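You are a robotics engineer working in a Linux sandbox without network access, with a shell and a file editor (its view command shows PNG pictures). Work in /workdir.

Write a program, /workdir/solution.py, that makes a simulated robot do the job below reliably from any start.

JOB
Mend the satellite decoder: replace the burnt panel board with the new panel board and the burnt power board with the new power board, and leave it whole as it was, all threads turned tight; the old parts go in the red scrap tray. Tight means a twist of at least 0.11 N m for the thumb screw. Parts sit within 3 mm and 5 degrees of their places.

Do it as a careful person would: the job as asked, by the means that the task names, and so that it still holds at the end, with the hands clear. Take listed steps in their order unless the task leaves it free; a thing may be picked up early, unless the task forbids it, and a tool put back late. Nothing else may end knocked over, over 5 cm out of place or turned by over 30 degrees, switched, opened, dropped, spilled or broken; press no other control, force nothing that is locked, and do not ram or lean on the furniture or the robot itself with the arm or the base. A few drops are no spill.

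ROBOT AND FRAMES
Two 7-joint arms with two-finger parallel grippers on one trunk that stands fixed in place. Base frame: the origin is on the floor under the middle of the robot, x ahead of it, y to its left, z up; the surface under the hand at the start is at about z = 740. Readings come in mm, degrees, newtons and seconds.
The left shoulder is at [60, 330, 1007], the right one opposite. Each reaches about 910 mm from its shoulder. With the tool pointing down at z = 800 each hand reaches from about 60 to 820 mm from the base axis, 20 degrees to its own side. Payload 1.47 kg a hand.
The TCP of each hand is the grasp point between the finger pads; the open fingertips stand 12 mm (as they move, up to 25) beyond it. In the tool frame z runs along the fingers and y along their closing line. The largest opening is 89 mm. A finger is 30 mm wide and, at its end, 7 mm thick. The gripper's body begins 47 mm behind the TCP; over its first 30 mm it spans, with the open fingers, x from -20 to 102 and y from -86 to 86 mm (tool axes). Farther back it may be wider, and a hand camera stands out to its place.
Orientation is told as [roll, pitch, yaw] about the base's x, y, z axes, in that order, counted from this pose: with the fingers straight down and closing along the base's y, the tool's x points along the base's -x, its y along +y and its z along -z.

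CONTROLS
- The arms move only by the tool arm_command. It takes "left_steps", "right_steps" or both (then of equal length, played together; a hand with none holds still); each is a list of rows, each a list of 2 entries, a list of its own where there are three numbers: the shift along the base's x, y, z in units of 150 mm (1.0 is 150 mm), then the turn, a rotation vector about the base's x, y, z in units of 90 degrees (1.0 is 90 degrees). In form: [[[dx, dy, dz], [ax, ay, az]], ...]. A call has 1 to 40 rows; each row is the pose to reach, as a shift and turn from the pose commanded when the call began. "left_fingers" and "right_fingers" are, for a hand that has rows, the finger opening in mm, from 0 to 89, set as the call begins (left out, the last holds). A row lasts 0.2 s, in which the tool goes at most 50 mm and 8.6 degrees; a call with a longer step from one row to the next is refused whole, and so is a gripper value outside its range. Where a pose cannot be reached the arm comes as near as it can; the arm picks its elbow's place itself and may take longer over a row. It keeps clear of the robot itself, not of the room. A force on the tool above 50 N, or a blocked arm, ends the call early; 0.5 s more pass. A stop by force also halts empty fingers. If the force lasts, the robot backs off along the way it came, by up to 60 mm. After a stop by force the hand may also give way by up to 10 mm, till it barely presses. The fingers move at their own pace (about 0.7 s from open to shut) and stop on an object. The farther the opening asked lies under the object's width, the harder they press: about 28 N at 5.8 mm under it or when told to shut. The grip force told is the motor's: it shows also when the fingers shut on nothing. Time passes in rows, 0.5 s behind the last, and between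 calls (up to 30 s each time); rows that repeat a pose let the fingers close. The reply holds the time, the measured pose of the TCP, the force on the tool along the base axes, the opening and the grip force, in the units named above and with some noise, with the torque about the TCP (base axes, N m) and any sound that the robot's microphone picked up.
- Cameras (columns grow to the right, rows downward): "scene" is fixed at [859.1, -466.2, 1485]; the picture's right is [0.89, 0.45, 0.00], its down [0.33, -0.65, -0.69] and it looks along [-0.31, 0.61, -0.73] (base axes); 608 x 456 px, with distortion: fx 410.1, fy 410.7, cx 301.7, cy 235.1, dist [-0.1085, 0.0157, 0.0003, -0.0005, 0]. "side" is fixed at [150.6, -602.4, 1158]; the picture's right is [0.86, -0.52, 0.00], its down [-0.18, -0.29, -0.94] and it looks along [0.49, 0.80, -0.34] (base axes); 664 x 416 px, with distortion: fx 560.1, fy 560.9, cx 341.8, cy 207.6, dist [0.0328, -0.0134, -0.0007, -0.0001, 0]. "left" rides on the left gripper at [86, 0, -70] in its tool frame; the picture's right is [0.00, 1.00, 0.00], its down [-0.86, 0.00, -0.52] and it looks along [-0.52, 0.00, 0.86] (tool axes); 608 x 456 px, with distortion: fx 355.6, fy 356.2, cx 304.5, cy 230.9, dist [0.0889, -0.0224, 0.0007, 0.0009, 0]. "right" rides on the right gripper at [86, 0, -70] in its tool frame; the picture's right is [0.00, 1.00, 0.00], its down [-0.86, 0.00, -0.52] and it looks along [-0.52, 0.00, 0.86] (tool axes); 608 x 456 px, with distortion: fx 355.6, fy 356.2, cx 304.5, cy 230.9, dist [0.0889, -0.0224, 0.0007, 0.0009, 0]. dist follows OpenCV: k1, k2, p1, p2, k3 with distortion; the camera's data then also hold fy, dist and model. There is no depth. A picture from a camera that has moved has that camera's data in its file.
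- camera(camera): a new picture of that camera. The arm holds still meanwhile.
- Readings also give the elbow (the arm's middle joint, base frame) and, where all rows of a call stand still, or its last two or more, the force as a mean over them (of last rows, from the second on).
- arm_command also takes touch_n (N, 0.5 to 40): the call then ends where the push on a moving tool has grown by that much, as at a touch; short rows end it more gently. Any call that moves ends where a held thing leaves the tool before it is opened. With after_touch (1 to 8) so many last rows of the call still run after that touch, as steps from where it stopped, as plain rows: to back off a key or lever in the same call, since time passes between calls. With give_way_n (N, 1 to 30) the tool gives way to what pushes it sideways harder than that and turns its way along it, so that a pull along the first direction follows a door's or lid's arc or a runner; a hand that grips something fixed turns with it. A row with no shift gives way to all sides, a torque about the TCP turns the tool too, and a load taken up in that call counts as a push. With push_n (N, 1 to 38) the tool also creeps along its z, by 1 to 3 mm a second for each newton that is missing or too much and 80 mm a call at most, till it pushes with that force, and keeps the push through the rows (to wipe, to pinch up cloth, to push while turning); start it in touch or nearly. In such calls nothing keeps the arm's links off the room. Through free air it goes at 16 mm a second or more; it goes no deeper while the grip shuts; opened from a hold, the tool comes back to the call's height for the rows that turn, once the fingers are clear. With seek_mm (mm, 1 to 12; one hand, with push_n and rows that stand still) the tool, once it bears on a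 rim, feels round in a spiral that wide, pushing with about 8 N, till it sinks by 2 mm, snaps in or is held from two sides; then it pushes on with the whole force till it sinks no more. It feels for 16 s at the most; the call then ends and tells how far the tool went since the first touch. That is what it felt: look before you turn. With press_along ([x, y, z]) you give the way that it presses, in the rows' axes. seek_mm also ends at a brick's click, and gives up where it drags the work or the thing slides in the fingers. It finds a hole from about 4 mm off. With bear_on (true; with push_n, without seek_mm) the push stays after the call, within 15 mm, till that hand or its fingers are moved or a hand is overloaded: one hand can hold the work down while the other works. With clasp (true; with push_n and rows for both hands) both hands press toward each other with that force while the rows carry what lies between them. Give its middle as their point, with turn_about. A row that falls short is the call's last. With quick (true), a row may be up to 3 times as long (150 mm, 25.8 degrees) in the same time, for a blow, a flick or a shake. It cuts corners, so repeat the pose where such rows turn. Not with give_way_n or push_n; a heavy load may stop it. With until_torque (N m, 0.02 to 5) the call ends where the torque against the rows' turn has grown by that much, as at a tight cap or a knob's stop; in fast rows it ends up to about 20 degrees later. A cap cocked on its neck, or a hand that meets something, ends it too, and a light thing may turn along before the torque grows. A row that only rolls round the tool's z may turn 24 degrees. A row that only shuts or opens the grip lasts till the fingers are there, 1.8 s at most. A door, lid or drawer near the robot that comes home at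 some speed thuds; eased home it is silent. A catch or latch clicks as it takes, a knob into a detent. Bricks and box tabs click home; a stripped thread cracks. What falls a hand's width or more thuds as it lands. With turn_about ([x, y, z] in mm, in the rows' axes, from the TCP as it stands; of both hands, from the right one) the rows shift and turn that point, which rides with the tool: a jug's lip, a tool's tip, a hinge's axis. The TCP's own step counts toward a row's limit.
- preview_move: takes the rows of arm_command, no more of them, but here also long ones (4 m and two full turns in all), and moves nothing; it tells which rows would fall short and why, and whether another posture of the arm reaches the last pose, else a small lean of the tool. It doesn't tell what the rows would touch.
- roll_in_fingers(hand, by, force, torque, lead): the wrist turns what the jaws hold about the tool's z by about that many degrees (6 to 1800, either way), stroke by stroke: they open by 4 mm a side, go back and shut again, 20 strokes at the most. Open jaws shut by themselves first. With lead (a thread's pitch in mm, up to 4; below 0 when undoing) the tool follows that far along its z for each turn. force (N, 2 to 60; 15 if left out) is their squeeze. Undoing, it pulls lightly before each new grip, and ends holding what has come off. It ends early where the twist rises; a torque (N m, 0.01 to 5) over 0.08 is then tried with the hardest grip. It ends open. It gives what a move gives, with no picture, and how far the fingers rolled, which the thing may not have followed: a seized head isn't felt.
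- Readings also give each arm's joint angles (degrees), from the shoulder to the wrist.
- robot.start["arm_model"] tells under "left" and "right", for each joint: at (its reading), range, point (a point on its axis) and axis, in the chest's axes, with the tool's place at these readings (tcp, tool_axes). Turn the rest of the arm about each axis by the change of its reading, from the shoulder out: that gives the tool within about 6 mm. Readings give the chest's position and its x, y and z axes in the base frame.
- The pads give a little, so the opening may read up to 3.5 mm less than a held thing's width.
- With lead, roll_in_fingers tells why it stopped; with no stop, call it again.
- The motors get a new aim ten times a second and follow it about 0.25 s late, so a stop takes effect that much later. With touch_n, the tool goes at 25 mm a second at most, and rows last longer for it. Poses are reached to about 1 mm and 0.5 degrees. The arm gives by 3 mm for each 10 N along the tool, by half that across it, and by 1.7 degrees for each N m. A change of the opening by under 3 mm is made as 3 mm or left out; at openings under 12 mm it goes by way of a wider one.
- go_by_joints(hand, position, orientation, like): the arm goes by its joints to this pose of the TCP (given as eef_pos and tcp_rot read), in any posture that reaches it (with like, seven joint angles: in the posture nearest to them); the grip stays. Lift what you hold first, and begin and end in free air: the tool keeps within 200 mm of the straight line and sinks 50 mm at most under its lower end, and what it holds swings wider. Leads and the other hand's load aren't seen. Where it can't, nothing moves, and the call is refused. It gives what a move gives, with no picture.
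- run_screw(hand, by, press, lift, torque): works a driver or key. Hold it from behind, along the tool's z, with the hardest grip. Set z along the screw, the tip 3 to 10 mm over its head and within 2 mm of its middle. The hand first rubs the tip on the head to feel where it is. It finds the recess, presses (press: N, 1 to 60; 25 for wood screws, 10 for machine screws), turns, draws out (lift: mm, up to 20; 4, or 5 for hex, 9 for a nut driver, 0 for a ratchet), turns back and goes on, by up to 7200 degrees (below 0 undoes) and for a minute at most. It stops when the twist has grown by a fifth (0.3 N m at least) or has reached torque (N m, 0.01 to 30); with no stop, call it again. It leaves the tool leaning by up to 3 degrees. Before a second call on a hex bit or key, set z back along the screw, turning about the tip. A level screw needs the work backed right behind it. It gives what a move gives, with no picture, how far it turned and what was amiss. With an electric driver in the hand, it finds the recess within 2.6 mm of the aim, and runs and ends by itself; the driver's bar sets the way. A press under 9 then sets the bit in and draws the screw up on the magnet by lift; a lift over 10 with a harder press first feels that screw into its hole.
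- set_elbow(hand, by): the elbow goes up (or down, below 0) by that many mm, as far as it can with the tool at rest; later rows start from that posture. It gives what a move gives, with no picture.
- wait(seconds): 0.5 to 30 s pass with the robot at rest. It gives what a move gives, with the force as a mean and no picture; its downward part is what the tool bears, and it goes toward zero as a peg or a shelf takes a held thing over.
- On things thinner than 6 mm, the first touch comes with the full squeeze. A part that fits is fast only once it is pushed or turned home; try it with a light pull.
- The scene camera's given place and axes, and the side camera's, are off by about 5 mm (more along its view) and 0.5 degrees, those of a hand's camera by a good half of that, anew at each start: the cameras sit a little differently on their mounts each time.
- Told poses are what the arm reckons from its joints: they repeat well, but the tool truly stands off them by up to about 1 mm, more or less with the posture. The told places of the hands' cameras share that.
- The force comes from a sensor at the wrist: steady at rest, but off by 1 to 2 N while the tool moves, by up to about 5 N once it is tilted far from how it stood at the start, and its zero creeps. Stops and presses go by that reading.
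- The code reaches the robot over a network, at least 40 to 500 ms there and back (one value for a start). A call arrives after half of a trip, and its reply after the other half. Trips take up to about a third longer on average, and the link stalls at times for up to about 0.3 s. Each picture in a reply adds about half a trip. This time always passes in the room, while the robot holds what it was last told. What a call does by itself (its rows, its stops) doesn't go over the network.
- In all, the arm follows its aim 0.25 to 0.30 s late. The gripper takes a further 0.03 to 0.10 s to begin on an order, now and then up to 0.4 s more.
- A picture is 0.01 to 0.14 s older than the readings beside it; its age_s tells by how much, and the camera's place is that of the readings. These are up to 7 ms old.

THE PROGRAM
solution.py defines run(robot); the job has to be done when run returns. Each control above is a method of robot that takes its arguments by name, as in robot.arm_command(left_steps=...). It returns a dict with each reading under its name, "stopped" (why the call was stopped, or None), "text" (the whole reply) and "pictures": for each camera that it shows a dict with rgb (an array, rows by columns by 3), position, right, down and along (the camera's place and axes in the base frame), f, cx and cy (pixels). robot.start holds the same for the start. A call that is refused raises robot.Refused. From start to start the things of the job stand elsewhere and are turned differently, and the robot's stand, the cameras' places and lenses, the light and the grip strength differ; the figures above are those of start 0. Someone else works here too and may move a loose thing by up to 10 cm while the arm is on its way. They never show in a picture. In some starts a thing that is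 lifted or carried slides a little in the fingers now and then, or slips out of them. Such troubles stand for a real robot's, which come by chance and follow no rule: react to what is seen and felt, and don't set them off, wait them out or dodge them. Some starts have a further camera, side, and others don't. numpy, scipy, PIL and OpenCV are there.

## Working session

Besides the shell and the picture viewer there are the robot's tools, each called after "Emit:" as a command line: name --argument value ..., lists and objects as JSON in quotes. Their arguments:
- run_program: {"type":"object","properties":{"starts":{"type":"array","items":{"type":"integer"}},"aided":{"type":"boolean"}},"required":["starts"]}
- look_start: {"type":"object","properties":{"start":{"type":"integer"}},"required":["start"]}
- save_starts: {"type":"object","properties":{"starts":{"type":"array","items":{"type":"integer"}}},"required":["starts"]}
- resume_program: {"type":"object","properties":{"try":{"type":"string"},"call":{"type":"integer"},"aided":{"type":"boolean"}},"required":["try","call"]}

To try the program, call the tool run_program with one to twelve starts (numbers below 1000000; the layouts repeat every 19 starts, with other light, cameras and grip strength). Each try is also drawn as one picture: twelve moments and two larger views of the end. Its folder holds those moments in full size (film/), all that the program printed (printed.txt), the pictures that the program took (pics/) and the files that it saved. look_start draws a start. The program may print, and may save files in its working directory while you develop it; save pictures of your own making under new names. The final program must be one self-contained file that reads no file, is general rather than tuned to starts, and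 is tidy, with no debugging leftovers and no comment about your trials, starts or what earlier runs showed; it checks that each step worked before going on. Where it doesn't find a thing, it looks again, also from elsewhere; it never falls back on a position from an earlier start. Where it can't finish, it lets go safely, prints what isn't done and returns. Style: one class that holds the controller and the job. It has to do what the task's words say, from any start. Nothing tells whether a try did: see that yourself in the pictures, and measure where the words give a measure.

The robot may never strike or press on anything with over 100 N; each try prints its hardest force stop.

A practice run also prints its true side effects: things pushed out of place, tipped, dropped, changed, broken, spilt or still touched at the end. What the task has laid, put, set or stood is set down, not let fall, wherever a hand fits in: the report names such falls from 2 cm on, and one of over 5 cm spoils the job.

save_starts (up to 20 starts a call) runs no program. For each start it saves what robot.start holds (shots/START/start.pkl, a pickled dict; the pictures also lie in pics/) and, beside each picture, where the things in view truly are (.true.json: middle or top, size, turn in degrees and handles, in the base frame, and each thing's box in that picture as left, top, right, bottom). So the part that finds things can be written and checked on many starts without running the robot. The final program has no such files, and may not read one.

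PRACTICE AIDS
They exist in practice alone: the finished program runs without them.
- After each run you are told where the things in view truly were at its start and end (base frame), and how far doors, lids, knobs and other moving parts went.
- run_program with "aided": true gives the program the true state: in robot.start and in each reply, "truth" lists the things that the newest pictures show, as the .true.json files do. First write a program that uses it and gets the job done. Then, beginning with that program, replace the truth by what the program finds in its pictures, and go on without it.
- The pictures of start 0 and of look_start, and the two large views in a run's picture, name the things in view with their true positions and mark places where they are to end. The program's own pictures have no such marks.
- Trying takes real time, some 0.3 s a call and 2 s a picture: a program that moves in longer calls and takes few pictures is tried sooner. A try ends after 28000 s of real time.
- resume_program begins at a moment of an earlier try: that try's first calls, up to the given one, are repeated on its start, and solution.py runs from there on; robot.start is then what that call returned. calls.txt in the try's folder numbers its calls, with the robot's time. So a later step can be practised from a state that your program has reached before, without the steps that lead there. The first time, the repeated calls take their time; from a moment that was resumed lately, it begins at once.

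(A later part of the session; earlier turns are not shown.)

Emit:
run_program --starts '[168,169,170,171,172,173,174,175,176,177,178,179]' --aided true

```text
start 168: the program ran to its end; ended at 1057 s after 418 calls; force stops 0; side effects: none; picture: runs/081_start168/film.png
truly, at the start (base frame, mm): decoder base middle [627.0, 30.0, 763.0], turned -75.0 degrees; new power board middle [650.0, 356.0, 752.0], turned 173.0 degrees; new panel board middle [604.0, 240.0, 744.0], turned 137.0 degrees; vented cover middle [628.0, 30.0, 774.0], turned -75.0 degrees; thumb screw middle [657.0, 139.0, 789.0], turned -75.0 degrees; thumb screw middle [709.0, -50.0, 789.0], turned -75.0 degrees; red scrap tray top [650.0, -260.0, 744.0], turned -90.0 degrees; decoder leaflet middle [855.0, 135.0, 873.0], turned -93.0 degrees; scrap tray middle [650.0, -260.0, 754.0], turned -90.0 degrees
truly, at the end (base frame, mm): decoder base middle [628.0, 30.0, 763.0], turned -75.0 degrees; new power board middle [630.0, 88.0, 766.0], turned -75.0 degrees; new panel board middle [579.0, 17.0, 765.0], turned -75.0 degrees; vented cover middle [629.0, 31.0, 774.0], turned -75.0 degrees; thumb screw middle [659.0, 140.0, 789.0], turned -75.0 degrees; thumb screw middle [709.0, -50.0, 789.0], turned 149.0 degrees; burnt panel board middle [609.0, -283.0, 748.0], turned -89.0 degrees; burnt power board middle [650.0, -210.0, 756.0], turned 0.0 degrees; red scrap tray top [650.0, -260.0, 744.0], turned -90.0 degrees; scrap tray middle [650.0, -260.0, 754.0], turned -90.0 degrees; control board middle [390.0, -645.0, 756.0], turned -90.0 degrees
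The decoder is mended.
clock 1057.0 calls 418

start 169: the program ran to its end; ended at 857 s after 367 calls; force stops 0; side effects: none; picture: runs/081_start169/film.png
truly, at the start (base frame, mm): decoder base middle [629.0, -36.0, 763.0], turned -53.0 degrees; new power board middle [715.0, 181.0, 752.0], turned -44.0 degrees; new panel board middle [450.0, 311.0, 744.0], turned -37.0 degrees; vented cover middle [630.0, -36.0, 774.0], turned -53.0 degrees; thumb screw middle [617.0, 77.0, 789.0], turned -53.0 degrees; thumb screw middle [734.0, -81.0, 789.0], turned -53.0 degrees; red scrap tray top [750.0, -310.0, 744.0], turned -90.0 degrees; scrap tray middle [750.0, -310.0, 754.0], turned -90.0 degrees
truly, at the end (base frame, mm): decoder base middle [630.0, -36.0, 763.0], turned -53.0 degrees; new power board middle [610.0, 18.0, 766.0], turned -53.0 degrees; new panel board middle [589.0, -67.0, 765.0], turned -53.0 degrees; vented cover middle [631.0, -36.0, 774.0], turned -53.0 degrees; thumb screw middle [617.0, 77.0, 789.0], turned -53.0 degrees; thumb screw middle [734.0, -80.0, 789.0], turned -47.0 degrees; burnt panel board middle [707.0, -291.0, 748.0], turned -96.0 degrees; burnt power board middle [752.0, -329.0, 756.0], turned -90.0 degrees; red scrap tray top [750.0, -310.0, 744.0], turned -90.0 degrees
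The decoder is mended.
clock 856.8 calls 367

start 170: the program ran to its end; ended at 940 s after 410 calls; force stops 0; side effects: none; picture: runs/081_start170/film.png
truly, at the start (base frame, mm): decoder base middle [581.0, -36.0, 763.0], turned -39.0 degrees; new power board middle [688.0, 138.0, 752.0], turned -179.0 degrees; new panel board middle [500.0, 295.0, 744.0], turned 134.0 degrees; vented cover middle [581.0, -36.0, 774.0], turned -39.0 degrees; thumb screw middle [541.0, 70.0, 789.0], turned -39.0 degrees; thumb screw middle [693.0, -53.0, 789.0], turned -39.0 degrees; red scrap tray top [750.0, -360.0, 744.0], turned -90.0 degrees
truly, at the end (base frame, mm): decoder base middle [583.0, -37.0, 763.0], turned -39.0 degrees; new power board middle [550.0, 10.0, 766.0], turned -39.0 degrees; new panel board middle [551.0, -77.0, 765.0], turned -39.0 degrees; vented cover middle [583.0, -36.0, 774.0], turned -39.0 degrees; thumb screw middle [542.0, 69.0, 789.0], turned -37.0 degrees; thumb screw middle [695.0, -54.0, 789.0], turned -24.0 degrees; burnt panel board middle [705.0, -340.0, 748.0], turned -90.0 degrees; burnt power board middle [752.0, -340.0, 756.0], turned -90.0 degrees; red scrap tray top [750.0, -360.0, 744.0], turned -90.0 degrees
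The decoder is mended.
clock 939.5 calls 410

start 171: the program ran to its end; ended at 932 s after 385 calls; force stops 0; side effects: none; picture: runs/081_start171/film.png
truly, at the start (base frame, mm): decoder base middle [669.0, 196.0, 763.0], turned -86.0 degrees; new power board middle [433.0, 212.0, 752.0], turned 124.0 degrees; new panel board middle [549.0, 445.0, 744.0], turned 152.0 degrees; vented cover middle [670.0, 196.0, 774.0], turned -86.0 degrees; thumb screw middle [721.0, 297.0, 789.0], turned -86.0 degrees; thumb screw middle [733.0, 102.0, 789.0], turned -86.0 degrees; red scrap tray top [653.0, -124.0, 744.0], turned -168.0 degrees; scrap tray middle [653.0, -124.0, 754.0], turned -168.0 degrees
truly, at the end (base frame, mm): decoder base middle [668.0, 197.0, 763.0], turned -86.0 degrees; new power board middle [681.0, 252.0, 766.0], turned -86.0 degrees; new panel board middle [617.0, 193.0, 765.0], turned -86.0 degrees; vented cover middle [670.0, 197.0, 774.0], turned -86.0 degrees; thumb screw middle [719.0, 298.0, 789.0], turned -82.0 degrees; thumb screw middle [732.0, 103.0, 789.0], turned -81.0 degrees; burnt panel board middle [637.0, -144.0, 748.0], turned 10.0 degrees; burnt power board middle [628.0, -98.0, 756.0], turned -168.0 degrees; red scrap tray top [653.0, -124.0, 744.0], turned -168.0 degrees
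The decoder is mended.
clock 931.5 calls 385

start 172: the program ran to its end; ended at 858 s after 359 calls; force stops 0; side effects: none; picture: runs/081_start172/film.png
truly, at the start (base frame, mm): decoder base middle [468.0, 36.0, 763.0], turned -84.0 degrees; new power board middle [624.0, 410.0, 752.0], turned -3.0 degrees; new panel board middle [628.0, 250.0, 744.0], turned -86.0 degrees; vented cover middle [468.0, 36.0, 774.0], turned -84.0 degrees; thumb screw middle [514.0, 139.0, 789.0], turned -84.0 degrees; thumb screw middle [535.0, -55.0, 789.0], turned -84.0 degrees; red scrap tray top [650.0, -260.0, 744.0], turned -90.0 degrees; scrap tray middle [650.0, -260.0, 754.0], turned -90.0 degrees
truly, at the end (base frame, mm): decoder base middle [468.0, 36.0, 763.0], turned -83.0 degrees; new power board middle [478.0, 93.0, 766.0], turned -84.0 degrees; new panel board middle [417.0, 30.0, 765.0], turned -83.0 degrees; vented cover middle [469.0, 37.0, 774.0], turned -84.0 degrees; thumb screw middle [514.0, 140.0, 789.0], turned -83.0 degrees; thumb screw middle [536.0, -54.0, 789.0], turned -84.0 degrees; burnt panel board middle [604.0, -242.0, 748.0], turned -90.0 degrees; burnt power board middle [649.0, -312.0, 756.0], turned 0.0 degrees; red scrap tray top [650.0, -260.0, 744.0], turned -90.0 degrees; scrap tray middle [650.0, -260.0, 754.0], turned -90.0 degrees; control board middle [390.0, -645.0, 756.0], turned -90.0 degrees
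The decoder is mended.
clock 857.9 calls 359

start 173: the program ran to its end; ended at 950 s after 384 calls; force stops 0; side effects: none; picture: runs/081_start173/film.png
truly, at the start (base frame, mm): decoder base middle [513.0, 69.0, 763.0], turned -108.0 degrees; new power board middle [703.0, 297.0, 752.0], turned -31.0 degrees; new panel board middle [699.0, 139.0, 744.0], turned -148.0 degrees; vented cover middle [513.0, 69.0, 774.0], turned -108.0 degrees; thumb screw middle [598.0, 144.0, 789.0], turned -108.0 degrees; thumb screw middle [537.0, -42.0, 789.0], turned -108.0 degrees; red scrap tray top [650.0, -260.0, 744.0], turned -90.0 degrees; scrap tray middle [650.0, -260.0, 754.0], turned -90.0 degrees
truly, at the end (base frame, mm): decoder base middle [512.0, 69.0, 763.0], turned -108.0 degrees; new power board middle [545.0, 116.0, 766.0], turned -108.0 degrees; new panel board middle [463.0, 84.0, 765.0], turned -108.0 degrees; vented cover middle [514.0, 69.0, 774.0], turned -108.0 degrees; thumb screw middle [597.0, 145.0, 789.0], turned -108.0 degrees; thumb screw middle [538.0, -42.0, 789.0], turned -103.0 degrees; burnt panel board middle [604.0, -241.0, 748.0], turned -88.0 degrees; burnt power board middle [682.0, -281.0, 756.0], turned 90.0 degrees; red scrap tray top [650.0, -260.0, 744.0], turned -90.0 degrees; scrap tray middle [650.0, -260.0, 754.0], turned -90.0 degrees; control board middle [390.0, -645.0, 756.0], turned -90.0 degrees
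The decoder is mended.
clock 949.7 calls 384

start 174: the program ran to its end; ended at 1017 s after 359 calls; force stops 0; side effects: none; picture: runs/081_start174/film.png
truly, at the start (base frame, mm): decoder base middle [556.0, -96.0, 763.0], turned -20.0 degrees; new power board middle [669.0, 104.0, 752.0], turned -152.0 degrees; new panel board middle [554.0, 94.0, 744.0], turned -135.0 degrees; vented cover middle [557.0, -96.0, 774.0], turned -20.0 degrees; thumb screw middle [484.0, -9.0, 789.0], turned -20.0 degrees; thumb screw middle [668.0, -75.0, 789.0], turned -20.0 degrees; red scrap tray top [700.0, -360.0, 744.0], turned -90.0 degrees; decoder leaflet middle [842.0, 68.0, 873.0], turned -89.0 degrees
truly, at the end (base frame, mm): decoder base middle [558.0, -97.0, 763.0], turned -20.0 degrees; new power board middle [512.0, -63.0, 766.0], turned -20.0 degrees; new panel board middle [540.0, -145.0, 765.0], turned -20.0 degrees; vented cover middle [559.0, -95.0, 774.0], turned -20.0 degrees; thumb screw middle [485.0, -10.0, 789.0], turned -21.0 degrees; thumb screw middle [670.0, -76.0, 789.0], turned -16.0 degrees; burnt panel board middle [656.0, -340.0, 748.0], turned -92.0 degrees; burnt power board middle [701.0, -380.0, 756.0], turned 90.0 degrees; red scrap tray top [700.0, -360.0, 744.0], turned -90.0 degrees; scrap tray middle [700.0, -360.0, 754.0], turned -90.0 degrees
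The decoder is mended.
clock 1017.2 calls 359

start 175: the program ran to its end; ended at 1131 s after 487 calls; force stops 0; side effects: none; picture: runs/081_start175/film.png
truly, at the start (base frame, mm): decoder base middle [546.0, 47.0, 763.0], turned -111.0 degrees; new power board middle [423.0, 366.0, 752.0], turned -24.0 degrees; new panel board middle [647.0, 348.0, 744.0], turned 20.0 degrees; vented cover middle [547.0, 46.0, 774.0], turned -111.0 degrees; thumb screw middle [635.0, 118.0, 789.0], turned -111.0 degrees; thumb screw middle [565.0, -65.0, 789.0], turned -111.0 degrees; red scrap tray top [700.0, -210.0, 744.0], turned -90.0 degrees; scrap tray middle [700.0, -210.0, 754.0], turned -90.0 degrees
truly, at the end (base frame, mm): decoder base middle [545.0, 47.0, 763.0], turned -111.0 degrees; new power board middle [580.0, 92.0, 766.0], turned -110.0 degrees; new panel board middle [498.0, 65.0, 765.0], turned -111.0 degrees; vented cover middle [547.0, 46.0, 774.0], turned -111.0 degrees; thumb screw middle [634.0, 118.0, 789.0], turned -120.0 degrees; thumb screw middle [564.0, -65.0, 789.0], turned 93.0 degrees; burnt panel board middle [653.0, -190.0, 748.0], turned -89.0 degrees; burnt power board middle [673.0, -174.0, 768.0], turned 47.0 degrees; red scrap tray top [700.0, -210.0, 744.0], turned -90.0 degrees; control board middle [440.0, -595.0, 756.0], turned -90.0 degrees
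The decoder is mended.
clock 1131.1 calls 487

start 176: the program ran to its end; ended at 877 s after 357 calls; force stops 0; side effects: none; picture: runs/081_start176/film.png
truly, at the start (base frame, mm): decoder base middle [567.0, 71.0, 763.0], turned -141.0 degrees; new power board middle [337.0, 193.0, 752.0], turned -149.0 degrees; new panel board middle [636.0, 350.0, 744.0], turned 27.0 degrees; vented cover middle [568.0, 70.0, 774.0], turned -141.0 degrees; thumb screw middle [680.0, 88.0, 789.0], turned -141.0 degrees; thumb screw middle [528.0, -36.0, 789.0], turned -141.0 degrees; red scrap tray top [650.0, -260.0, 744.0], turned -90.0 degrees; scrap tray middle [650.0, -260.0, 754.0], turned -90.0 degrees
truly, at the end (base frame, mm): decoder base middle [568.0, 70.0, 763.0], turned -140.0 degrees; new power board middle [621.0, 92.0, 766.0], turned -140.0 degrees; new panel board middle [536.0, 110.0, 765.0], turned -140.0 degrees; vented cover middle [569.0, 69.0, 774.0], turned -141.0 degrees; thumb screw middle [680.0, 88.0, 789.0], turned -136.0 degrees; thumb screw middle [530.0, -37.0, 789.0], turned -135.0 degrees; burnt panel board middle [604.0, -284.0, 749.0], turned -90.0 degrees; burnt power board middle [650.0, -213.0, 760.0], turned 1.0 degrees; red scrap tray top [650.0, -260.0, 744.0], turned -90.0 degrees; scrap tray middle [650.0, -260.0, 754.0], turned -90.0 degrees; control board middle [390.0, -645.0, 756.0], turned -90.0 degrees
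The decoder is mended.
clock 877.3 calls 357

start 177: the program ran to its end; ended at 1272 s after 514 calls; force stops 0; side effects: none; picture: runs/081_start177/film.png
truly, at the start (base frame, mm): decoder base middle [638.0, -5.0, 763.0], turned -77.0 degrees; new power board middle [419.0, 126.0, 752.0], turned 32.0 degrees; new panel board middle [613.0, 257.0, 744.0], turned 57.0 degrees; vented cover middle [638.0, -5.0, 774.0], turned -77.0 degrees; thumb screw middle [671.0, 104.0, 789.0], turned -77.0 degrees; thumb screw middle [716.0, -87.0, 789.0], turned -77.0 degrees; red scrap tray top [650.0, -260.0, 744.0], turned -90.0 degrees; scrap tray middle [650.0, -260.0, 754.0], turned -90.0 degrees
truly, at the end (base frame, mm): decoder base middle [637.0, -4.0, 763.0], turned -76.0 degrees; new power board middle [641.0, 53.0, 766.0], turned -77.0 degrees; new panel board middle [588.0, -16.0, 765.0], turned -76.0 degrees; vented cover middle [638.0, -4.0, 774.0], turned -76.0 degrees; thumb screw middle [670.0, 105.0, 789.0], turned -76.0 degrees; thumb screw middle [716.0, -86.0, 789.0], turned -65.0 degrees; burnt panel board middle [603.0, -240.0, 748.0], turned -88.0 degrees; burnt power board middle [650.0, -311.0, 756.0], turned 0.0 degrees; red scrap tray top [650.0, -260.0, 744.0], turned -90.0 degrees; scrap tray middle [650.0, -260.0, 754.0], turned -90.0 degrees; control board middle [390.0, -645.0, 756.0], turned -90.0 degrees
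The decoder is mended.
clock 1272.3 calls 514

start 178: the program ran to its end; ended at 1145 s after 431 calls; force stops 0; side effects: none; picture: runs/081_start178/film.png
truly, at the start (base frame, mm): decoder base middle [576.0, 83.0, 763.0], turned -94.0 degrees; new power board middle [662.0, 350.0, 752.0], turned -29.0 degrees; new panel board middle [313.0, 256.0, 744.0], turned -28.0 degrees; vented cover middle [577.0, 83.0, 774.0], turned -94.0 degrees; thumb screw middle [640.0, 177.0, 789.0], turned -94.0 degrees; thumb screw middle [627.0, -19.0, 789.0], turned -94.0 degrees; red scrap tray top [650.0, -260.0, 744.0], turned -90.0 degrees
truly, at the end (base frame, mm): decoder base middle [576.0, 86.0, 763.0], turned -93.0 degrees; new power board middle [596.0, 140.0, 766.0], turned -93.0 degrees; new panel board middle [525.0, 88.0, 765.0], turned -93.0 degrees; vented cover middle [577.0, 85.0, 774.0], turned -93.0 degrees; thumb screw middle [639.0, 180.0, 789.0], turned -90.0 degrees; thumb screw middle [628.0, -15.0, 789.0], turned -78.0 degrees; burnt panel board middle [606.0, -284.0, 748.0], turned -95.0 degrees; burnt power board middle [649.0, -210.0, 756.0], turned 0.0 degrees; red scrap tray top [650.0, -260.0, 744.0], turned -90.0 degrees; scrap tray middle [650.0, -260.0, 754.0], turned -90.0 degrees; control board middle [390.0, -645.0, 756.0], turned -90.0 degrees
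The decoder is mended.
clock 1145.2 calls 431

start 179: the program ran to its end; ended at 907 s after 378 calls; force stops 0; side effects: none; picture: runs/081_start179/film.png
truly, at the start (base frame, mm): decoder base middle [621.0, 140.0, 763.0], turned -124.0 degrees; new power board middle [423.0, 182.0, 752.0], turned 113.0 degrees; new panel board middle [679.0, 433.0, 744.0], turned 68.0 degrees; vented cover middle [622.0, 140.0, 774.0], turned -124.0 degrees; thumb screw middle [724.0, 189.0, 789.0], turned -124.0 degrees; thumb screw middle [615.0, 26.0, 789.0], turned -124.0 degrees; red scrap tray top [650.0, -210.0, 744.0], turned -90.0 degrees; decoder leaflet middle [867.0, 113.0, 873.0], turned -91.0 degrees; scrap tray middle [650.0, -210.0, 754.0], turned -90.0 degrees
truly, at the end (base frame, mm): decoder base middle [622.0, 141.0, 763.0], turned -124.0 degrees; new power board middle [667.0, 177.0, 766.0], turned -124.0 degrees; new panel board middle [580.0, 169.0, 765.0], turned -124.0 degrees; vented cover middle [624.0, 140.0, 774.0], turned -124.0 degrees; thumb screw middle [725.0, 191.0, 789.0], turned -125.0 degrees; thumb screw middle [616.0, 27.0, 789.0], turned -109.0 degrees; burnt panel board middle [607.0, -191.0, 748.0], turned -92.0 degrees; burnt power board middle [649.0, -263.0, 756.0], turned 0.0 degrees; red scrap tray top [650.0, -210.0, 744.0], turned -90.0 degrees; control board middle [390.0, -595.0, 756.0], turned -90.0 degrees; scrap tray middle [650.0, -210.0, 754.0], turned -90.0 degrees; fence unit panel middle [565.0, -650.0, 766.0], turned -90.0 degrees
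The decoder is mended.
clock 907.1 calls 378
```

```bash
cd /workdir && python build.py final; python dev/rep.py 081 | cut -c1-200
```

```text
081_start168 The decoder is mended. | 238 left NOHOLD NW;
081_start169 The decoder is mended. |
081_start170 The decoder is mended. | 163 fingers have run into NP; 
     276 SLIP new power board (-63 19 z27 y-4 t12)
081_start171 The decoder is mended. |
081_start172 The decoder is mended. |
081_start173 The decoder is mended. | 155 left NOHOLD NP;
081_start174 The decoder is mended. |
081_start175 The decoder is mended. | 
     122 SLIP link plug (153 -46 z12 y-157 t180) 146 LP UP; 167 LP UP; 
     292 SLIP stopped (right hand): the held thing left the tool; the commanded pose is now the measured one ?
081_start176 The decoder is mended. |
081_start177 The decoder is mended. | 
     123 SLIP link plug (191 71 z11 y4 t177) 147 LP UP; 184 LP UP; 220 LP UP; 256 LP UP;
081_start178 The decoder is mended. | 239 left NOHOLD NW; 
     299 SLIP cover (0 23 z34 y0 t1) scr (-97 80 z50 y38 t1) (98 79 z50 y49 t1) 
     400 SLIP stopped in row 3 (left hand): the held thing left the tool; the commanded pose is now the measured one ?
081_start179 The decoder is mended. | 
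     31 SLIP decoder (0 0 z23 y0 t0)
```

```bash
cd /workdir && ls && ls runs 2>/dev/null | tail -20
```

```text
build.py
dev
list_truth.py
pics
runs
shots
solution.py
src
src_023
src_028
src_031
src_037
src_041
src_050
src_060
src_064
src_072
src_073
src_081
start0
v
079_start154
079_start156
080_start144
080_start146
080_start150
080_start151
080_start153
080_start154
081_start168
081_start169
081_start170
081_start171
081_start172
081_start173
081_start174
081_start175
081_start176
081_start177
081_start178
081_start179
```

```bash
cd /workdir && cat src/d_job.py | head -520
```

```text
# ---------------------------------------------------------------- the job

HOVER = TABLE + 150  # an empty hand moves freely above this height
CLEAR = 26  # a carried thing passes over small things at this height above the table
BENCH = on_table(450, -20, -90)  # where both hands can work on the decoder
BEHIND = 175  # how far the cover is drawn back to come free of the decoder
# Places of the cover's front edge: aside, back and turned. The cover is hardly wider than the decoder, so
# one of its sides goes on first and is laid against the decoder before the other one follows.
SLIDE_ON = ([(-4, 160, 5)],
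            [(-4, 141, 5), (1.5, 141, 5), (2.2, 133, 2), (2.5, 122, 0)],
            [(0, 120, 0), (0, 3, 0)])
STROKE, PITCH = 320, 0.7
TIGHT, FIRM = 0.13, 0.2  # N m: the twist that has to be felt, and the most that a last turn may give
SEEN = 0.65  # the share of a thing's edges that has to show


def sliding(aside, back, yaw):
    """The cover's pose in the decoder's frame on its way on or off: just clear of the rear wall and the table."""
    up, tilt = np.interp(back, (34, 75, 122), (11, 7.5, 4.2)), np.interp(back, (34, 75), (0, 4))
    return shift(aside, back - 70, up) @ turn(z=yaw) @ turn(x=-tilt) @ shift(y=70)


class Mender:
    """Drives the two arms and does the job. A step that goes wrong raises RuntimeError and is tried again."""

    def __init__(self, robot):
        self.robot, self.reading = robot, robot.start
        self.arms = {hand: arm_of(robot.start, hand) for hand in HANDS}
        self.gains, self.mounts, self.held = {}, {}, {}
        self.sags = dict.fromkeys(HANDS, 0.0)  # how far each hand truly is under its told place
        self.case, self.cover = vented("decoder", DECODER), vented("cover", COVER)
        self.plug, self.screw, self.tray = link_plug(), thumb_screw(), part("scrap tray", TRAY, level=True)
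        self.old_panel = panel_board("burnt panel board", "brown", (0, -115), (190, -115))
        self.new_panel = panel_board("new panel board", "green", (-170, -115), (0, -115))
        self.old_power = power_board("burnt power board", "brown", (175, 18))
        self.new_power = power_board("new power board", "yellow", (-185, 18))
        self.boards = [self.old_panel, self.new_panel, self.old_power, self.new_power]
        self.parts = [self.case, self.cover, self.plug, self.tray, *self.boards]
        for item in (self.cover, self.plug, self.old_panel, self.old_power):
            item.inside = True
        self.home = self.clutter = None
        self.misses = []  # poses of the tool at which a grip has failed since the last good one
        self.strokes_left = dict.fromkeys(HOLES, 8)

    # ------------------------------------------------------------ moving

    def tool(self, hand):
        pose = shift(*self.reading[hand + "_eef_pos"]) @ shift(z=-self.sags[hand])
        pose[:3, :3] = Rotation.from_euler("xyz", self.reading[hand + "_tcp_rot"], degrees=True).as_matrix()
        return pose @ DOWN

    def angles(self, hand):
        return np.array(self.reading[hand + "_joint angles"])

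    def opening(self, hand):
        return self.reading[hand + "_grip_width"]

    def load(self, hand):
        return -self.reading[hand + "_wrist_force"][2]

    def command(self, hand, steps, fingers=None, **options):
        """Play steps (a shift and a rotation vector each); returns why the arm stopped early, if it did."""
        options[hand + "_steps"] = (np.array(steps, float) / [[150], [90]]).tolist()
        if fingers is not None:
            options[hand + "_fingers"] = fingers
        self.reading = self.robot.arm_command(**options)
        return self.reading["stopped"]

    def follow(self, hand, poses, fingers=None, **options):
        start = self.tool(hand)
        steps = [((pose - start)[:3, 3], turn_of(pose @ inverse(start))) for pose in poses]
        return self.command(hand, steps + steps[-1:], fingers, **options)

    def set_fingers(self, hand, opening):
        self.command(hand, np.zeros((1, 2, 3)), opening)

    def move(self, hand, goal, fingers=None, pace=40):
        stopped = self.follow(hand, poses_between(self.tool(hand), goal, pace), fingers)
        require(not stopped, stopped)

    def feel(self, hand, goal, force, pace=4):
        """Move on till the tool is there or touches something; returns how far it stays off."""
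        self.follow(hand, poses_between(self.tool(hand), goal, pace), touch_n=force)
        return length((goal - self.tool(hand))[:3, 3])

    def lower(self, hand, goal, force, beyond=5, pace=2.5):
        """Line up over the goal and sink till the tool bears on something; returns its height over the goal."""
        height = (self.tool(hand) - goal)[2, 3]
        heights = np.linspace(height, -beyond, int(np.clip((height + beyond) / pace + 2, 2, 39)))
        self.follow(hand, [shift(z=z) @ goal for z in heights[1:]], touch_n=force)
        return (self.tool(hand) - goal)[2, 3]

    def true_up(self, hand, goal):
        """Give the tool the goal's very heading, by rocking it: the arm leaves out a turn that is very small."""
        for _ in range(6):
            if abs(yaw_of(goal @ inverse(self.tool(hand)))) > 0.15:
                over = shift(z=(self.tool(hand) - goal)[2, 3]) @ goal
                self.follow(hand, [over @ turn(x=1.5), over])
        return shift(*goal[:3, 3]) @ axes_of(self.tool(hand))

    def rise(self, hand, height=HOVER):
        if self.tool(hand)[2, 3] < height - 5:
            self.move(hand, at_least(height, self.tool(hand)))

    def swing(self, hand, goal):
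        """Go by the joints to a pose, or a little way from it toward an easy one if it is just out of reach."""
        easy = shift(500, 300 * SIDE[hand], goal[2, 3]) @ turn(z=yaw_of(goal @ DOWN)) @ DOWN
        for goal in [goal, *poses_between(goal, easy, 15)[:6]]:
            angles = posture(self.arms[hand], goal)
            if angles is not None:
                break
        require(angles is not None, f"the {hand} arm cannot reach its goal")
        orientation = Rotation.from_matrix((goal @ DOWN)[:3, :3]).as_euler("xyz", degrees=True)
        self.reading = self.robot.go_by_joints(hand=hand, position=goal[:3, 3].tolist(),
                                               orientation=orientation.tolist(), like=angles.tolist())
        require(not self.reading["stopped"], self.reading["stopped"])

    def travel(self, hand, goal):
        """Go by the joints, well above the table, to a pose up there; higher up if there is no such way."""
        self.rise(hand)
        try:
            self.swing(hand, goal)
        except self.robot.Refused:
            self.rise(hand, HOVER + 70)
            self.swing(hand, goal @ shift(z=-70))
            self.move(hand, goal)

    def park(self, hand):
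        goal = sight((450, 370 * SIDE[hand], TABLE), 455, 45 * SIDE[hand], -18)
        if not close(self.tool(hand), goal, 10, 5):
            self.travel(hand, goal)

    def strain(self, hand, *poses):
        """How awkward it is for a hand to take these poses one after the other."""
        arm, cost = self.arms[hand], 0.0
        before, ease = self.angles(hand), 50 if hand in self.held else 120
        for pose in poses:
            angles = posture(arm, pose)
            if angles is None:
                return np.inf
            camera = apply(pose, (102, 0, -47))
            cost += max(25 - leeway(arm, angles), 0) + (twist(arm, before, angles) / ease) ** 2
            cost += 0.3 * max(length((camera - BENCH[:3, 3])[:2] / (1, 2)) - 220, 0) + max(TABLE + 60 - camera[2], 0)
            before, ease = angles, 50
        return cost

    # ------------------------------------------------------------ looking

    def view(self, hand):
        picture = self.robot.camera(camera=hand)["pictures"][hand]
        if hand not in self.gains:
            self.gains[hand] = white_balance(picture["rgb"])
        view = view_of(picture, self.gains[hand], self.mounts.get(hand, np.eye(4)), self.opening(hand))
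        view.eye[2, 3] -= self.sags[hand]
        return view

    def look(self, hand, point, distance, yaws=range(0, 360, 30), leans=(0, 20)):
        """Turn a hand's camera on a point; returns whether the arm can do that."""
        goals = [sight(point, distance, yaw, lean) for yaw, lean in product(yaws, leans)]
        costs = [self.strain(hand, goal) + 30 * length(goal[:2, 2]) for goal in goals]
        if min(costs) == np.inf:
            return False
        self.travel(hand, goals[np.argmin(costs)])
        if hand not in self.held and self.opening(hand) < 80:
            self.set_fingers(hand, 89)
        return True

    def survey(self, ahead=450):
        """Pictures of the whole table; notes where it is not bare."""
        views = []
        for hand in HANDS:
            self.park(OTHER[hand])
            self.look(hand, (ahead, 110 * SIDE[hand], TABLE), 455, [10 * SIDE[hand]], [-21])
            views.append(self.view(hand))
            self.park(hand)
            views.append(self.view(hand))
        self.clutter = np.max([plan([view], "table", 0) for view in views], 0) <= 0
        return views

    def where(self, item):
        return self.case.pose @ item.seat if item.inside else item.pose

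    def others(self, item):
        """The other things that are known to lie about."""
        return [other for other in self.parts
                if other is not item and other.pose is not None and not other.inside and other.grip is None]

    def candidates(self, views, item):
        alike = [area(other.shape, other.pose) for other in self.others(item)
                 if other.shape.paint[0] == item.shape.paint[0]]
        return candidates(views, item, np.any(alike, 0))

    def scenery(self, item, pose):
        """Models of the other things that are near an item at this pose."""
        near = area(item.shape, pose, 110)
        return [model(other.shape, other.pose) for other in self.others(item)
                if (near & area(other.shape, other.pose)).any()]

    def hints(self, item):
        """Where to look for a thing: where it was last, then wherever the table shows its like."""
        if item.pose is not None:
            yield floating(item, item.pose, 0)
        for ahead in (450, 380):
            yield from self.candidates(self.survey(ahead), item)[:3]

    def at_decoder(self, item, pose):
        return (area(item.shape, pose, 15) & area(self.case.shape, self.case.pose)).any()

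    def in_place(self, item):
        off = inverse(self.case.pose @ item.seat) @ item.pose
        if item is self.cover:
            off[0, 3] /= 4  # its sides leave it no play, but hide the decoder's own
        return close(off, np.eye(4), 3.2, 4)

    def inspect(self, hand, item, pose):
        """Look closely for a thing near this pose, from all round if it may not lie flat; is it there?"""
        small = item.shape.high.max() < 90
        for _ in range(3):
            aim, distance = middle_of(item, pose), 235 if small else 330
            fallen = item.paint == "brown" or (item.in_hand is not None and small)
            plain = item.level or not (fallen or self.at_decoder(item, pose))
            sides = [range(0, 360, 30)] if plain else [(yaw - 15, yaw + 15) for yaw in (0, 120, 240)]
            views = [self.view(hand) for yaws in sides if self.look(hand, aim, distance, yaws)]
            if not views:
                break
            poses, scenery = [pose] if plain else [pose, self.case.pose @ item.seat], self.scenery(item, pose)
            if fallen and len(views) > 1:
                thing = (recognise_plug if item is self.plug else recognise_fallen)(views, item, poses, scenery)
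            else:
                thing = recognise(views, item, poses + self.candidates(views[:1], item)[:4], scenery)
            if thing.score < SEEN:
                break
            pose = thing.pose
            if length(middle_of(item, pose) - aim) < 50:
                item.pose, item.view = pose, views[-1]
                return True
        return False

    def find(self, hand, item):
        """Make sure that a thing's pose is known from a close look."""
        item = self.case if item.inside else item
        if item.view is None:
            require(any(self.inspect(hand, item, pose) for pose in self.hints(item)),
                    f"the {item.name} is nowhere to be seen")
            if item is not self.case and self.in_place(item):
                self.set_inside(item, item is not self.plug)

    def confirm(self, hand, item):
        """Check from where the hand is that a thing still lies where it was found, and refine its pose."""
        item = self.case if item.inside else item
        view, thing, scenery = self.view(hand), model(item.shape, item.pose, LOOSE), self.scenery(item, item.pose)
        if not item.level:
            fit([view, item.view], [thing, *scenery], REACHES[2:])
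        thing.slack = NUDGED
        fit([view], [thing, *scenery])
        require(thing.score > (0.5 if item.paint == "brown" else SEEN), f"the {item.name} is not where it was")
        item.pose = thing.pose

    def calibrate(self, hand):
        """Find a hand's true height by touching the decoder, and its camera's true place by looking from all round."""
        if hand in self.mounts:
            return
        self.park(OTHER[hand])
        self.find(hand, self.case)
        standing = on_table(*self.case.pose[:2, 3], yaw_of(self.case.pose))
        views, bearing = [], bearing_of(self.arms[hand], standing[:3, 3])
        touch = on_table(*standing[:2, 3], bearing + 180) @ shift(z=VENT_TOP + TIP) @ DOWN
        self.travel(hand, at_least(HOVER, touch))
        self.move(hand, shift(z=12) @ touch, 0, pace=12)
        sag = self.lower(hand, touch, 3, beyond=9, pace=1)
        require(abs(sag) < 6, "the decoder is not under the fingers")
        self.sags[hand] += sag
        for yaw in bearing + SIDE[hand] * np.array([30, 120, 240, 330]):
            self.look(hand, middle_of(self.case, standing), 300, (yaw - 20, yaw, yaw + 20))
            views.append(self.view(hand))
            views[-1].slack = SAME_ARM
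            self.clutter &= plan(views[-1:], "table", 0) <= 0
        thing = model(self.case.shape, standing, FLAT)
        mount = fit(views, [thing], REACHES, MOUNTED)
        require(thing.score > 0.75, "the decoder did not stay in place while it was measured")
        self.mounts[hand], self.case.pose = mount, thing.pose

    def measure(self, hand, item, thing):
        """Measure a part against the decoder in the pictures of both hands."""
        views = [self.view(hand), self.view(OTHER[hand])]
        views[1].slack = OTHER_ARM
        case, scenery = model(self.case.shape, self.case.pose, KNOWN), self.scenery(self.case, self.case.pose)
        if item is self.cover:
            case, scenery = model(shape(*SHELL), self.case.pose, BRUSHED), []
            fit(views[:1], [thing, model(case.shape, case.pose)], REACHES[2:])
            thing.pose, thing.slack = by_its_slots(views[0], thing.pose), MEASURED
        fit(views, [thing, case, model(gripper(self.opening(hand)), self.tool(hand)), *scenery], REACHES[2:])
        require(case.score > SEEN, "the decoder is not where it was")
        require(thing.score > SEEN, f"the {item.name} is not where it should be")
        self.case.pose, item.pose = case.pose, thing.pose

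    def measure_held(self, hand):
        item, tool = self.held[hand], self.tool(hand)
        self.measure(hand, item, model(item.shape, tool @ item.in_hand, PINCHED, tool))
        item.in_hand = inverse(tool) @ item.pose

    # ------------------------------------------------------------ handling

    def set_inside(self, item, inside):
        item.pose, item.inside = self.case.pose @ item.seat, inside
        hidden = [box for other in self.parts if other.inside
                  for box in repainted(other.shape, "any", other.seat[:3, 3])]
        self.case.shape = DECODER if self.cover.inside else shape(*BASE.boxes, *hidden)
        self.case.paint = "grey" if self.cover.inside else "mixed"

    def has_hold(self, hand):
        return abs(self.opening(hand) - self.held[hand].grip.width) < 1.5 + self.held[hand].grip.width / 20

    def check_hold(self, hand):
        item = self.held[hand]
        item.pose = self.tool(hand) @ item.in_hand
        require(self.has_hold(hand), f"the {hand} hand has no proper hold of the {item.name}")

    def take_hold(self, hand, item, grip):
        self.set_fingers(hand, grip.shut)
        x, _, z = (inverse(self.tool(hand)) @ self.where(item) @ grip.pose)[:3, 3]
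        self.held[hand], item.grip, item.in_hand = item, grip, shift(x, 0, z) @ inverse(grip.pose)
        self.check_hold(hand)

    def let_go(self, hand):
        item = self.held.pop(hand)
        item.pose = self.tool(hand) @ item.in_hand
        self.set_fingers(hand, item.grip.opening)
        item.grip = item.view = None
        self.rise(hand)

    def obstacles(self, item):
        return [*self.scenery(item, item.pose), model(STUDS, self.case.pose), model(TOO_LOW, shift(z=TABLE))]

    def easiest_grip(self, hand, item, goals):
        """The cost and the grip with which a hand best takes a thing to one of these poses."""
        pose, best = self.where(item), (np.inf, None)
        grips = grips_at(item, pose)
        costs = np.array([grip.cost for grip in grips], float)
        if item.view and not item.inside:
            things, covered = self.obstacles(item), (plan([item.view], "table", 4) < 0) & ~area(item.shape, pose, 5)
            for number, grip in enumerate(grips):
                tool = pose @ grip.pose
                costs[number] += covered[area(shape(*gripper(grip.opening + 10).boxes[1::4]), tool)].sum()
                costs[number] += 800 * blocked(gripper(grip.opening), tool, things)
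                costs[number] += 120 * sum(length((tool - miss)[:3, 3]) < 12 for miss in self.misses)
        for cost, grip in sorted(zip(costs, grips), key=lambda choice: choice[0]):
            if cost < best[0]:
                cost += min(self.strain(hand, pose @ grip.pose) + 300,  # it can be laid aside and gripped anew
                            *[self.strain(hand, pose @ grip.pose, goal @ grip.pose) for goal in goals])
                best = min(best, (cost, grip), key=lambda choice: choice[0])
        return best

    def pick(self, hand, item, goals):
        if self.behind_front_plate(item):
            self.tip_back(hand)
            raise RuntimeError(f"the {item.name} had to be tipped away from the front plate")
        grip = self.easiest_grip(hand, item, goals)[1]
        require(grip, f"the {hand} hand cannot grip the {item.name} as it lies")
        goal, deeper = self.where(item) @ grip.pose, item.inside * (0, 1.5, -1.5)[len(self.misses) % 3]
        self.misses.append(goal)
        self.travel(hand, goal @ shift(z=min((HOVER - goal[2, 3]) / goal[2, 2], -100)))
        if item is not self.screw:
            self.confirm(hand, item)
        goal = self.where(item) @ grip.pose @ shift(z=deeper)
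        self.move(hand, goal @ shift(z=-45), grip.opening, pace=20)
        if self.feel(hand, goal, 4) > 3:
            if not item.inside and item.shape.boxes[0][0] not in ("grey", "steel"):
                self.draw_out(hand, item, goal)
            raise RuntimeError(f"something is in the way of the fingers at the {item.name}")
        self.take_hold(hand, item, grip)
        self.misses.clear()

    def pick_upright(self, hand, item, goal):
        self.pick(hand, item, [goal])
        require(item.grip.pose[2, 2] < -0.99, f"the {item.name} has to be stood upright and gripped anew")

    def draw_out(self, hand, item, tool):
        """Drag a thing under the tips of the shut fingers to where they can get round it, unless they can here."""
        things, top = self.obstacles(item), middle_of(item, item.pose) + (0, 0, 5)
        press = shift(*top + (0, 0, 24)) @ turn(z=yaw_of(tool @ DOWN)) @ DOWN

        def hindrance(way):
            pose = way @ item.pose
            grips = [blocked(gripper(grip.opening), pose @ grip.pose, things) for grip in grips_at(item, pose)]
            return (min(grips, default=1) + length(way[:3, 3]) / 100
                    + blocked(item.shape, pose, things) / 2 + blocked(gripper(0), way @ press, things) / 2)

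        way = min((shift(*15 * self.case.pose[:2, :2] @ step) for step in product((0, -1, 1), repeat=2)), key=hindrance)
        if way[:3, 3].any():
            self.move(hand, tool @ shift(z=-50))
            self.move(hand, shift(z=45) @ press, 0, pace=8)
            self.lower(hand, press, 3)
            self.follow(hand, poses_between(self.tool(hand), way @ self.tool(hand), 2), push_n=4, touch_n=15)

    def behind_front_plate(self, item):
        """Whether a board stands in the decoder with its top edge too near to the front plate for a finger."""
        corners = apply(inverse(self.case.pose) @ self.where(item), item.shape.corners[0])
        return (np.abs(corners[np.argsort(corners[:, 2])[4:]].mean(0) - (0, -66, 30)) < (50, 8, 10)).all()

    def tip_back(self, hand):
        """Push such a board upright with the shut fingers, then pull its top edge back under their tips."""
        tool = min((self.case.pose @ shift(-22, 15, 24.3) @ turn(z=yaw) @ DOWN for yaw in (90, -90)),
                   key=lambda pose: self.strain(hand, pose))
        path = [shift(*self.case.pose[:3, 1:3] @ place) @ tool for place in (
            (-48, 130), (-48, 50), (-48, 9), (-63, 9), (-60, 9), (-60, 40), (-67, 40), (-67, 30))]
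        self.travel(hand, path[0])
        self.move(hand, path[1], 0, pace=15)
        for pose in path[2:]:
            self.feel(hand, pose, 7, pace=2.5)
        self.move(hand, shift(*self.case.pose[:3, 1:3] @ (13, -1.5)) @ self.tool(hand), pace=2)

    def take_out(self, hand):
        """Draw the held part out of the decoder."""
        item = self.held[hand]
        self.move(hand, shift(z=12) @ self.tool(hand), pace=3)
        self.check_hold(hand)
        self.set_inside(item, False)

    def skimming(self, item, pose, margin):
        """The pose at the height at which a carried thing just clears what lies about there."""
        near = area(item.shape, pose, margin)
        tops = [corners_of(other, other.pose)[:, 2].max() - TABLE + 9 for other in self.others(item)
                if (near & area(other.shape, other.pose)).any()]
        return floating(item, pose, max([CLEAR, *tops]))

    def carry(self, hand, pose):
        """Bring what a hand holds over this pose, no higher than it has to go."""
        item, arm, start = self.held[hand], self.arms[hand], self.tool(hand)
        pace = max(length((pose - item.pose)[:3, 3]) / 20, 8)
        path = [self.skimming(item, step @ item.in_hand, pace + 10) @ inverse(item.in_hand)
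                for step in (start, *poses_between(start, pose @ inverse(item.in_hand), pace))]
        path[0] = at_least(start[2, 3], path[0])
        path = [at_least(max(other[2, 3] - 25 * abs(n - m) for m, other in enumerate(path)), step)
                for n, step in enumerate(path)]
        angles = posture(arm, path[-1])
        require(angles is not None, f"the {hand} arm cannot bring the {item.name} to its goal")
        if path[0][2, 3] > start[2, 3] + 1:
            self.move(hand, path[0], pace=15)
        if abs(twist(arm, self.angles(hand), angles)) < 155:
            self.follow(hand, path[1:])
            self.check_hold(hand)
        if not close(self.tool(hand), path[-1], 8, 3):
            self.travel(hand, at_least(HOVER + 20, path[-1]))
            self.move(hand, path[-1])
        self.check_hold(hand)

    def carry_along(self, hand, way=1):
        """Take the held part along its route into the decoder or out of it; -1 goes the route backward."""
        for place in self.held[hand].route[::way]:
            self.carry(hand, self.case.pose @ shift(*place))

    def set_down(self, hand, pose, leeway=5):
        item = self.held[hand]
        goal = pose @ inverse(item.in_hand)
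        if self.tool(hand)[2, 3] > goal[2, 3] + 45:
            self.move(hand, shift(z=35) @ goal)
        height = self.lower(hand, goal, max(self.load(hand), 0) + 2.5, beyond=8, pace=4)
        self.check_hold(hand)
        require(height < leeway, f"the {item.name} has come down on something")
        self.let_go(hand)

    def slide_cover(self, hand, places):
        """Move the held cover along the decoder; if the table is bare, too low for a fall to throw its screws out."""
        behind = floating(self.cover, self.case.pose @ shift(y=BEHIND), 0)
        lowest = 0 if close(behind, self.cover_spot(), 10, 3) else self.skimming(self.cover, behind, 8)[2, 3]
        edge = inverse(self.case.pose) @ self.tool(hand) @ self.cover.in_hand @ shift(y=-70)
        places, path = [(edge[0, 3], edge[1, 3] + 70, yaw_of(edge)), *places], []
        for start, goal in zip(places, places[1:]):
            path += [start, start, *np.linspace(start, goal, int(abs(goal[1] - start[1]) / 12) + 2)]
        self.follow(hand, [at_least(lowest, self.case.pose @ sliding(*place)) @ inverse(self.cover.in_hand)
                           for place in path])
        self.check_hold(hand)

    def carry_cover(self, hand, pose):
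        """Slide the held cover off the decoder, as far as it is still on it, and bring it over a pose."""
        place = inverse(self.case.pose) @ self.cover.pose
        if close(place, sliding(0, np.clip(place[1, 3], 0, BEHIND), 0), 18, 8) and abs(place[2, 0]) < 0.05:
            self.slide_cover(hand, [(0, BEHIND, 0)])
        if not close(self.cover.pose, pose, 15, 6):
            self.carry(hand, pose)

    def free_spot(self, hand, item, wanted, margin=45, reach=150, room=None):
        """The pose near the wanted one at which a thing, and any room that it needs, has the table to itself."""
        vacated = area(DECODER, self.home, 15) | area(DECODER, self.case.pose, 15)
        taken = ndimage.binary_opening(self.clutter & ~vacated)
        for other in self.others(item):
            taken |= area(other.shape, other.pose)
        away = length(CELLS - wanted[:2, 3], axis=2)
        under, around, beside = (mean_under(taken, body, axes_of(wanted), outer=rim)
                                 for body, rim in ((item.shape, 3), (item.shape, margin), (room or item.shape, 10)))
        awkward = np.maximum(np.abs(length(CELLS - self.arms[hand].points[0, :2], axis=2) - 535) - 165, 0)
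        cost = away + 1e5 * under + 4000 * around + 130 * (beside > 0.001) + 5 * awkward
        cell = np.unravel_index(np.where(away < reach, cost, np.inf).argmin(), away.shape)
        return floating(item, wanted if away[cell] < CELL else shift(*CELLS[cell] - wanted[:2, 3]) @ wanted, 0)

    def lay_aside(self, hand):
        """Put the held thing down on a free part of the table, so that it can be taken up afresh."""
        item, tool = self.held[hand], self.tool(hand)
        near = tool[:2, 3] if item is self.case else (440, 260 * SIDE[hand])
        goals = [shift(*near, TABLE + 70) @ turn(z=yaw_of(tool @ DOWN) + yaw) @ item.grip.lean @ DOWN
                 for yaw in ([0] if item is self.case else range(0, 360, 30))]
        spot = self.free_spot(hand, item, min(goals, key=lambda goal: self.strain(hand, goal)) @ item.in_hand)
        self.carry(hand, spot)
        self.set_down(hand, spot, leeway=np.inf)

    def snap_in(self, hand):
        """Push the held plug home; returns whether it is fast, by its snap or else by a light pull."""
        self.lower(hand, self.tool(hand), 26, beyond=22, pace=0.6)
        snapped, home = "snap" in self.reading["text"], self.tool(hand)
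        if not snapped:
            self.move(hand, shift(z=6) @ home, pace=2)
        return (snapped or self.load(hand) > 2) and self.lower(hand, home, max(self.load(hand), 0) + 4) < 3

    def line_up(self, hand):
        """Bring the held part over its place in the decoder, and the other hand's camera to where it sees that."""
        item, watcher = self.held[hand], OTHER[hand]
        if item is self.cover:
```

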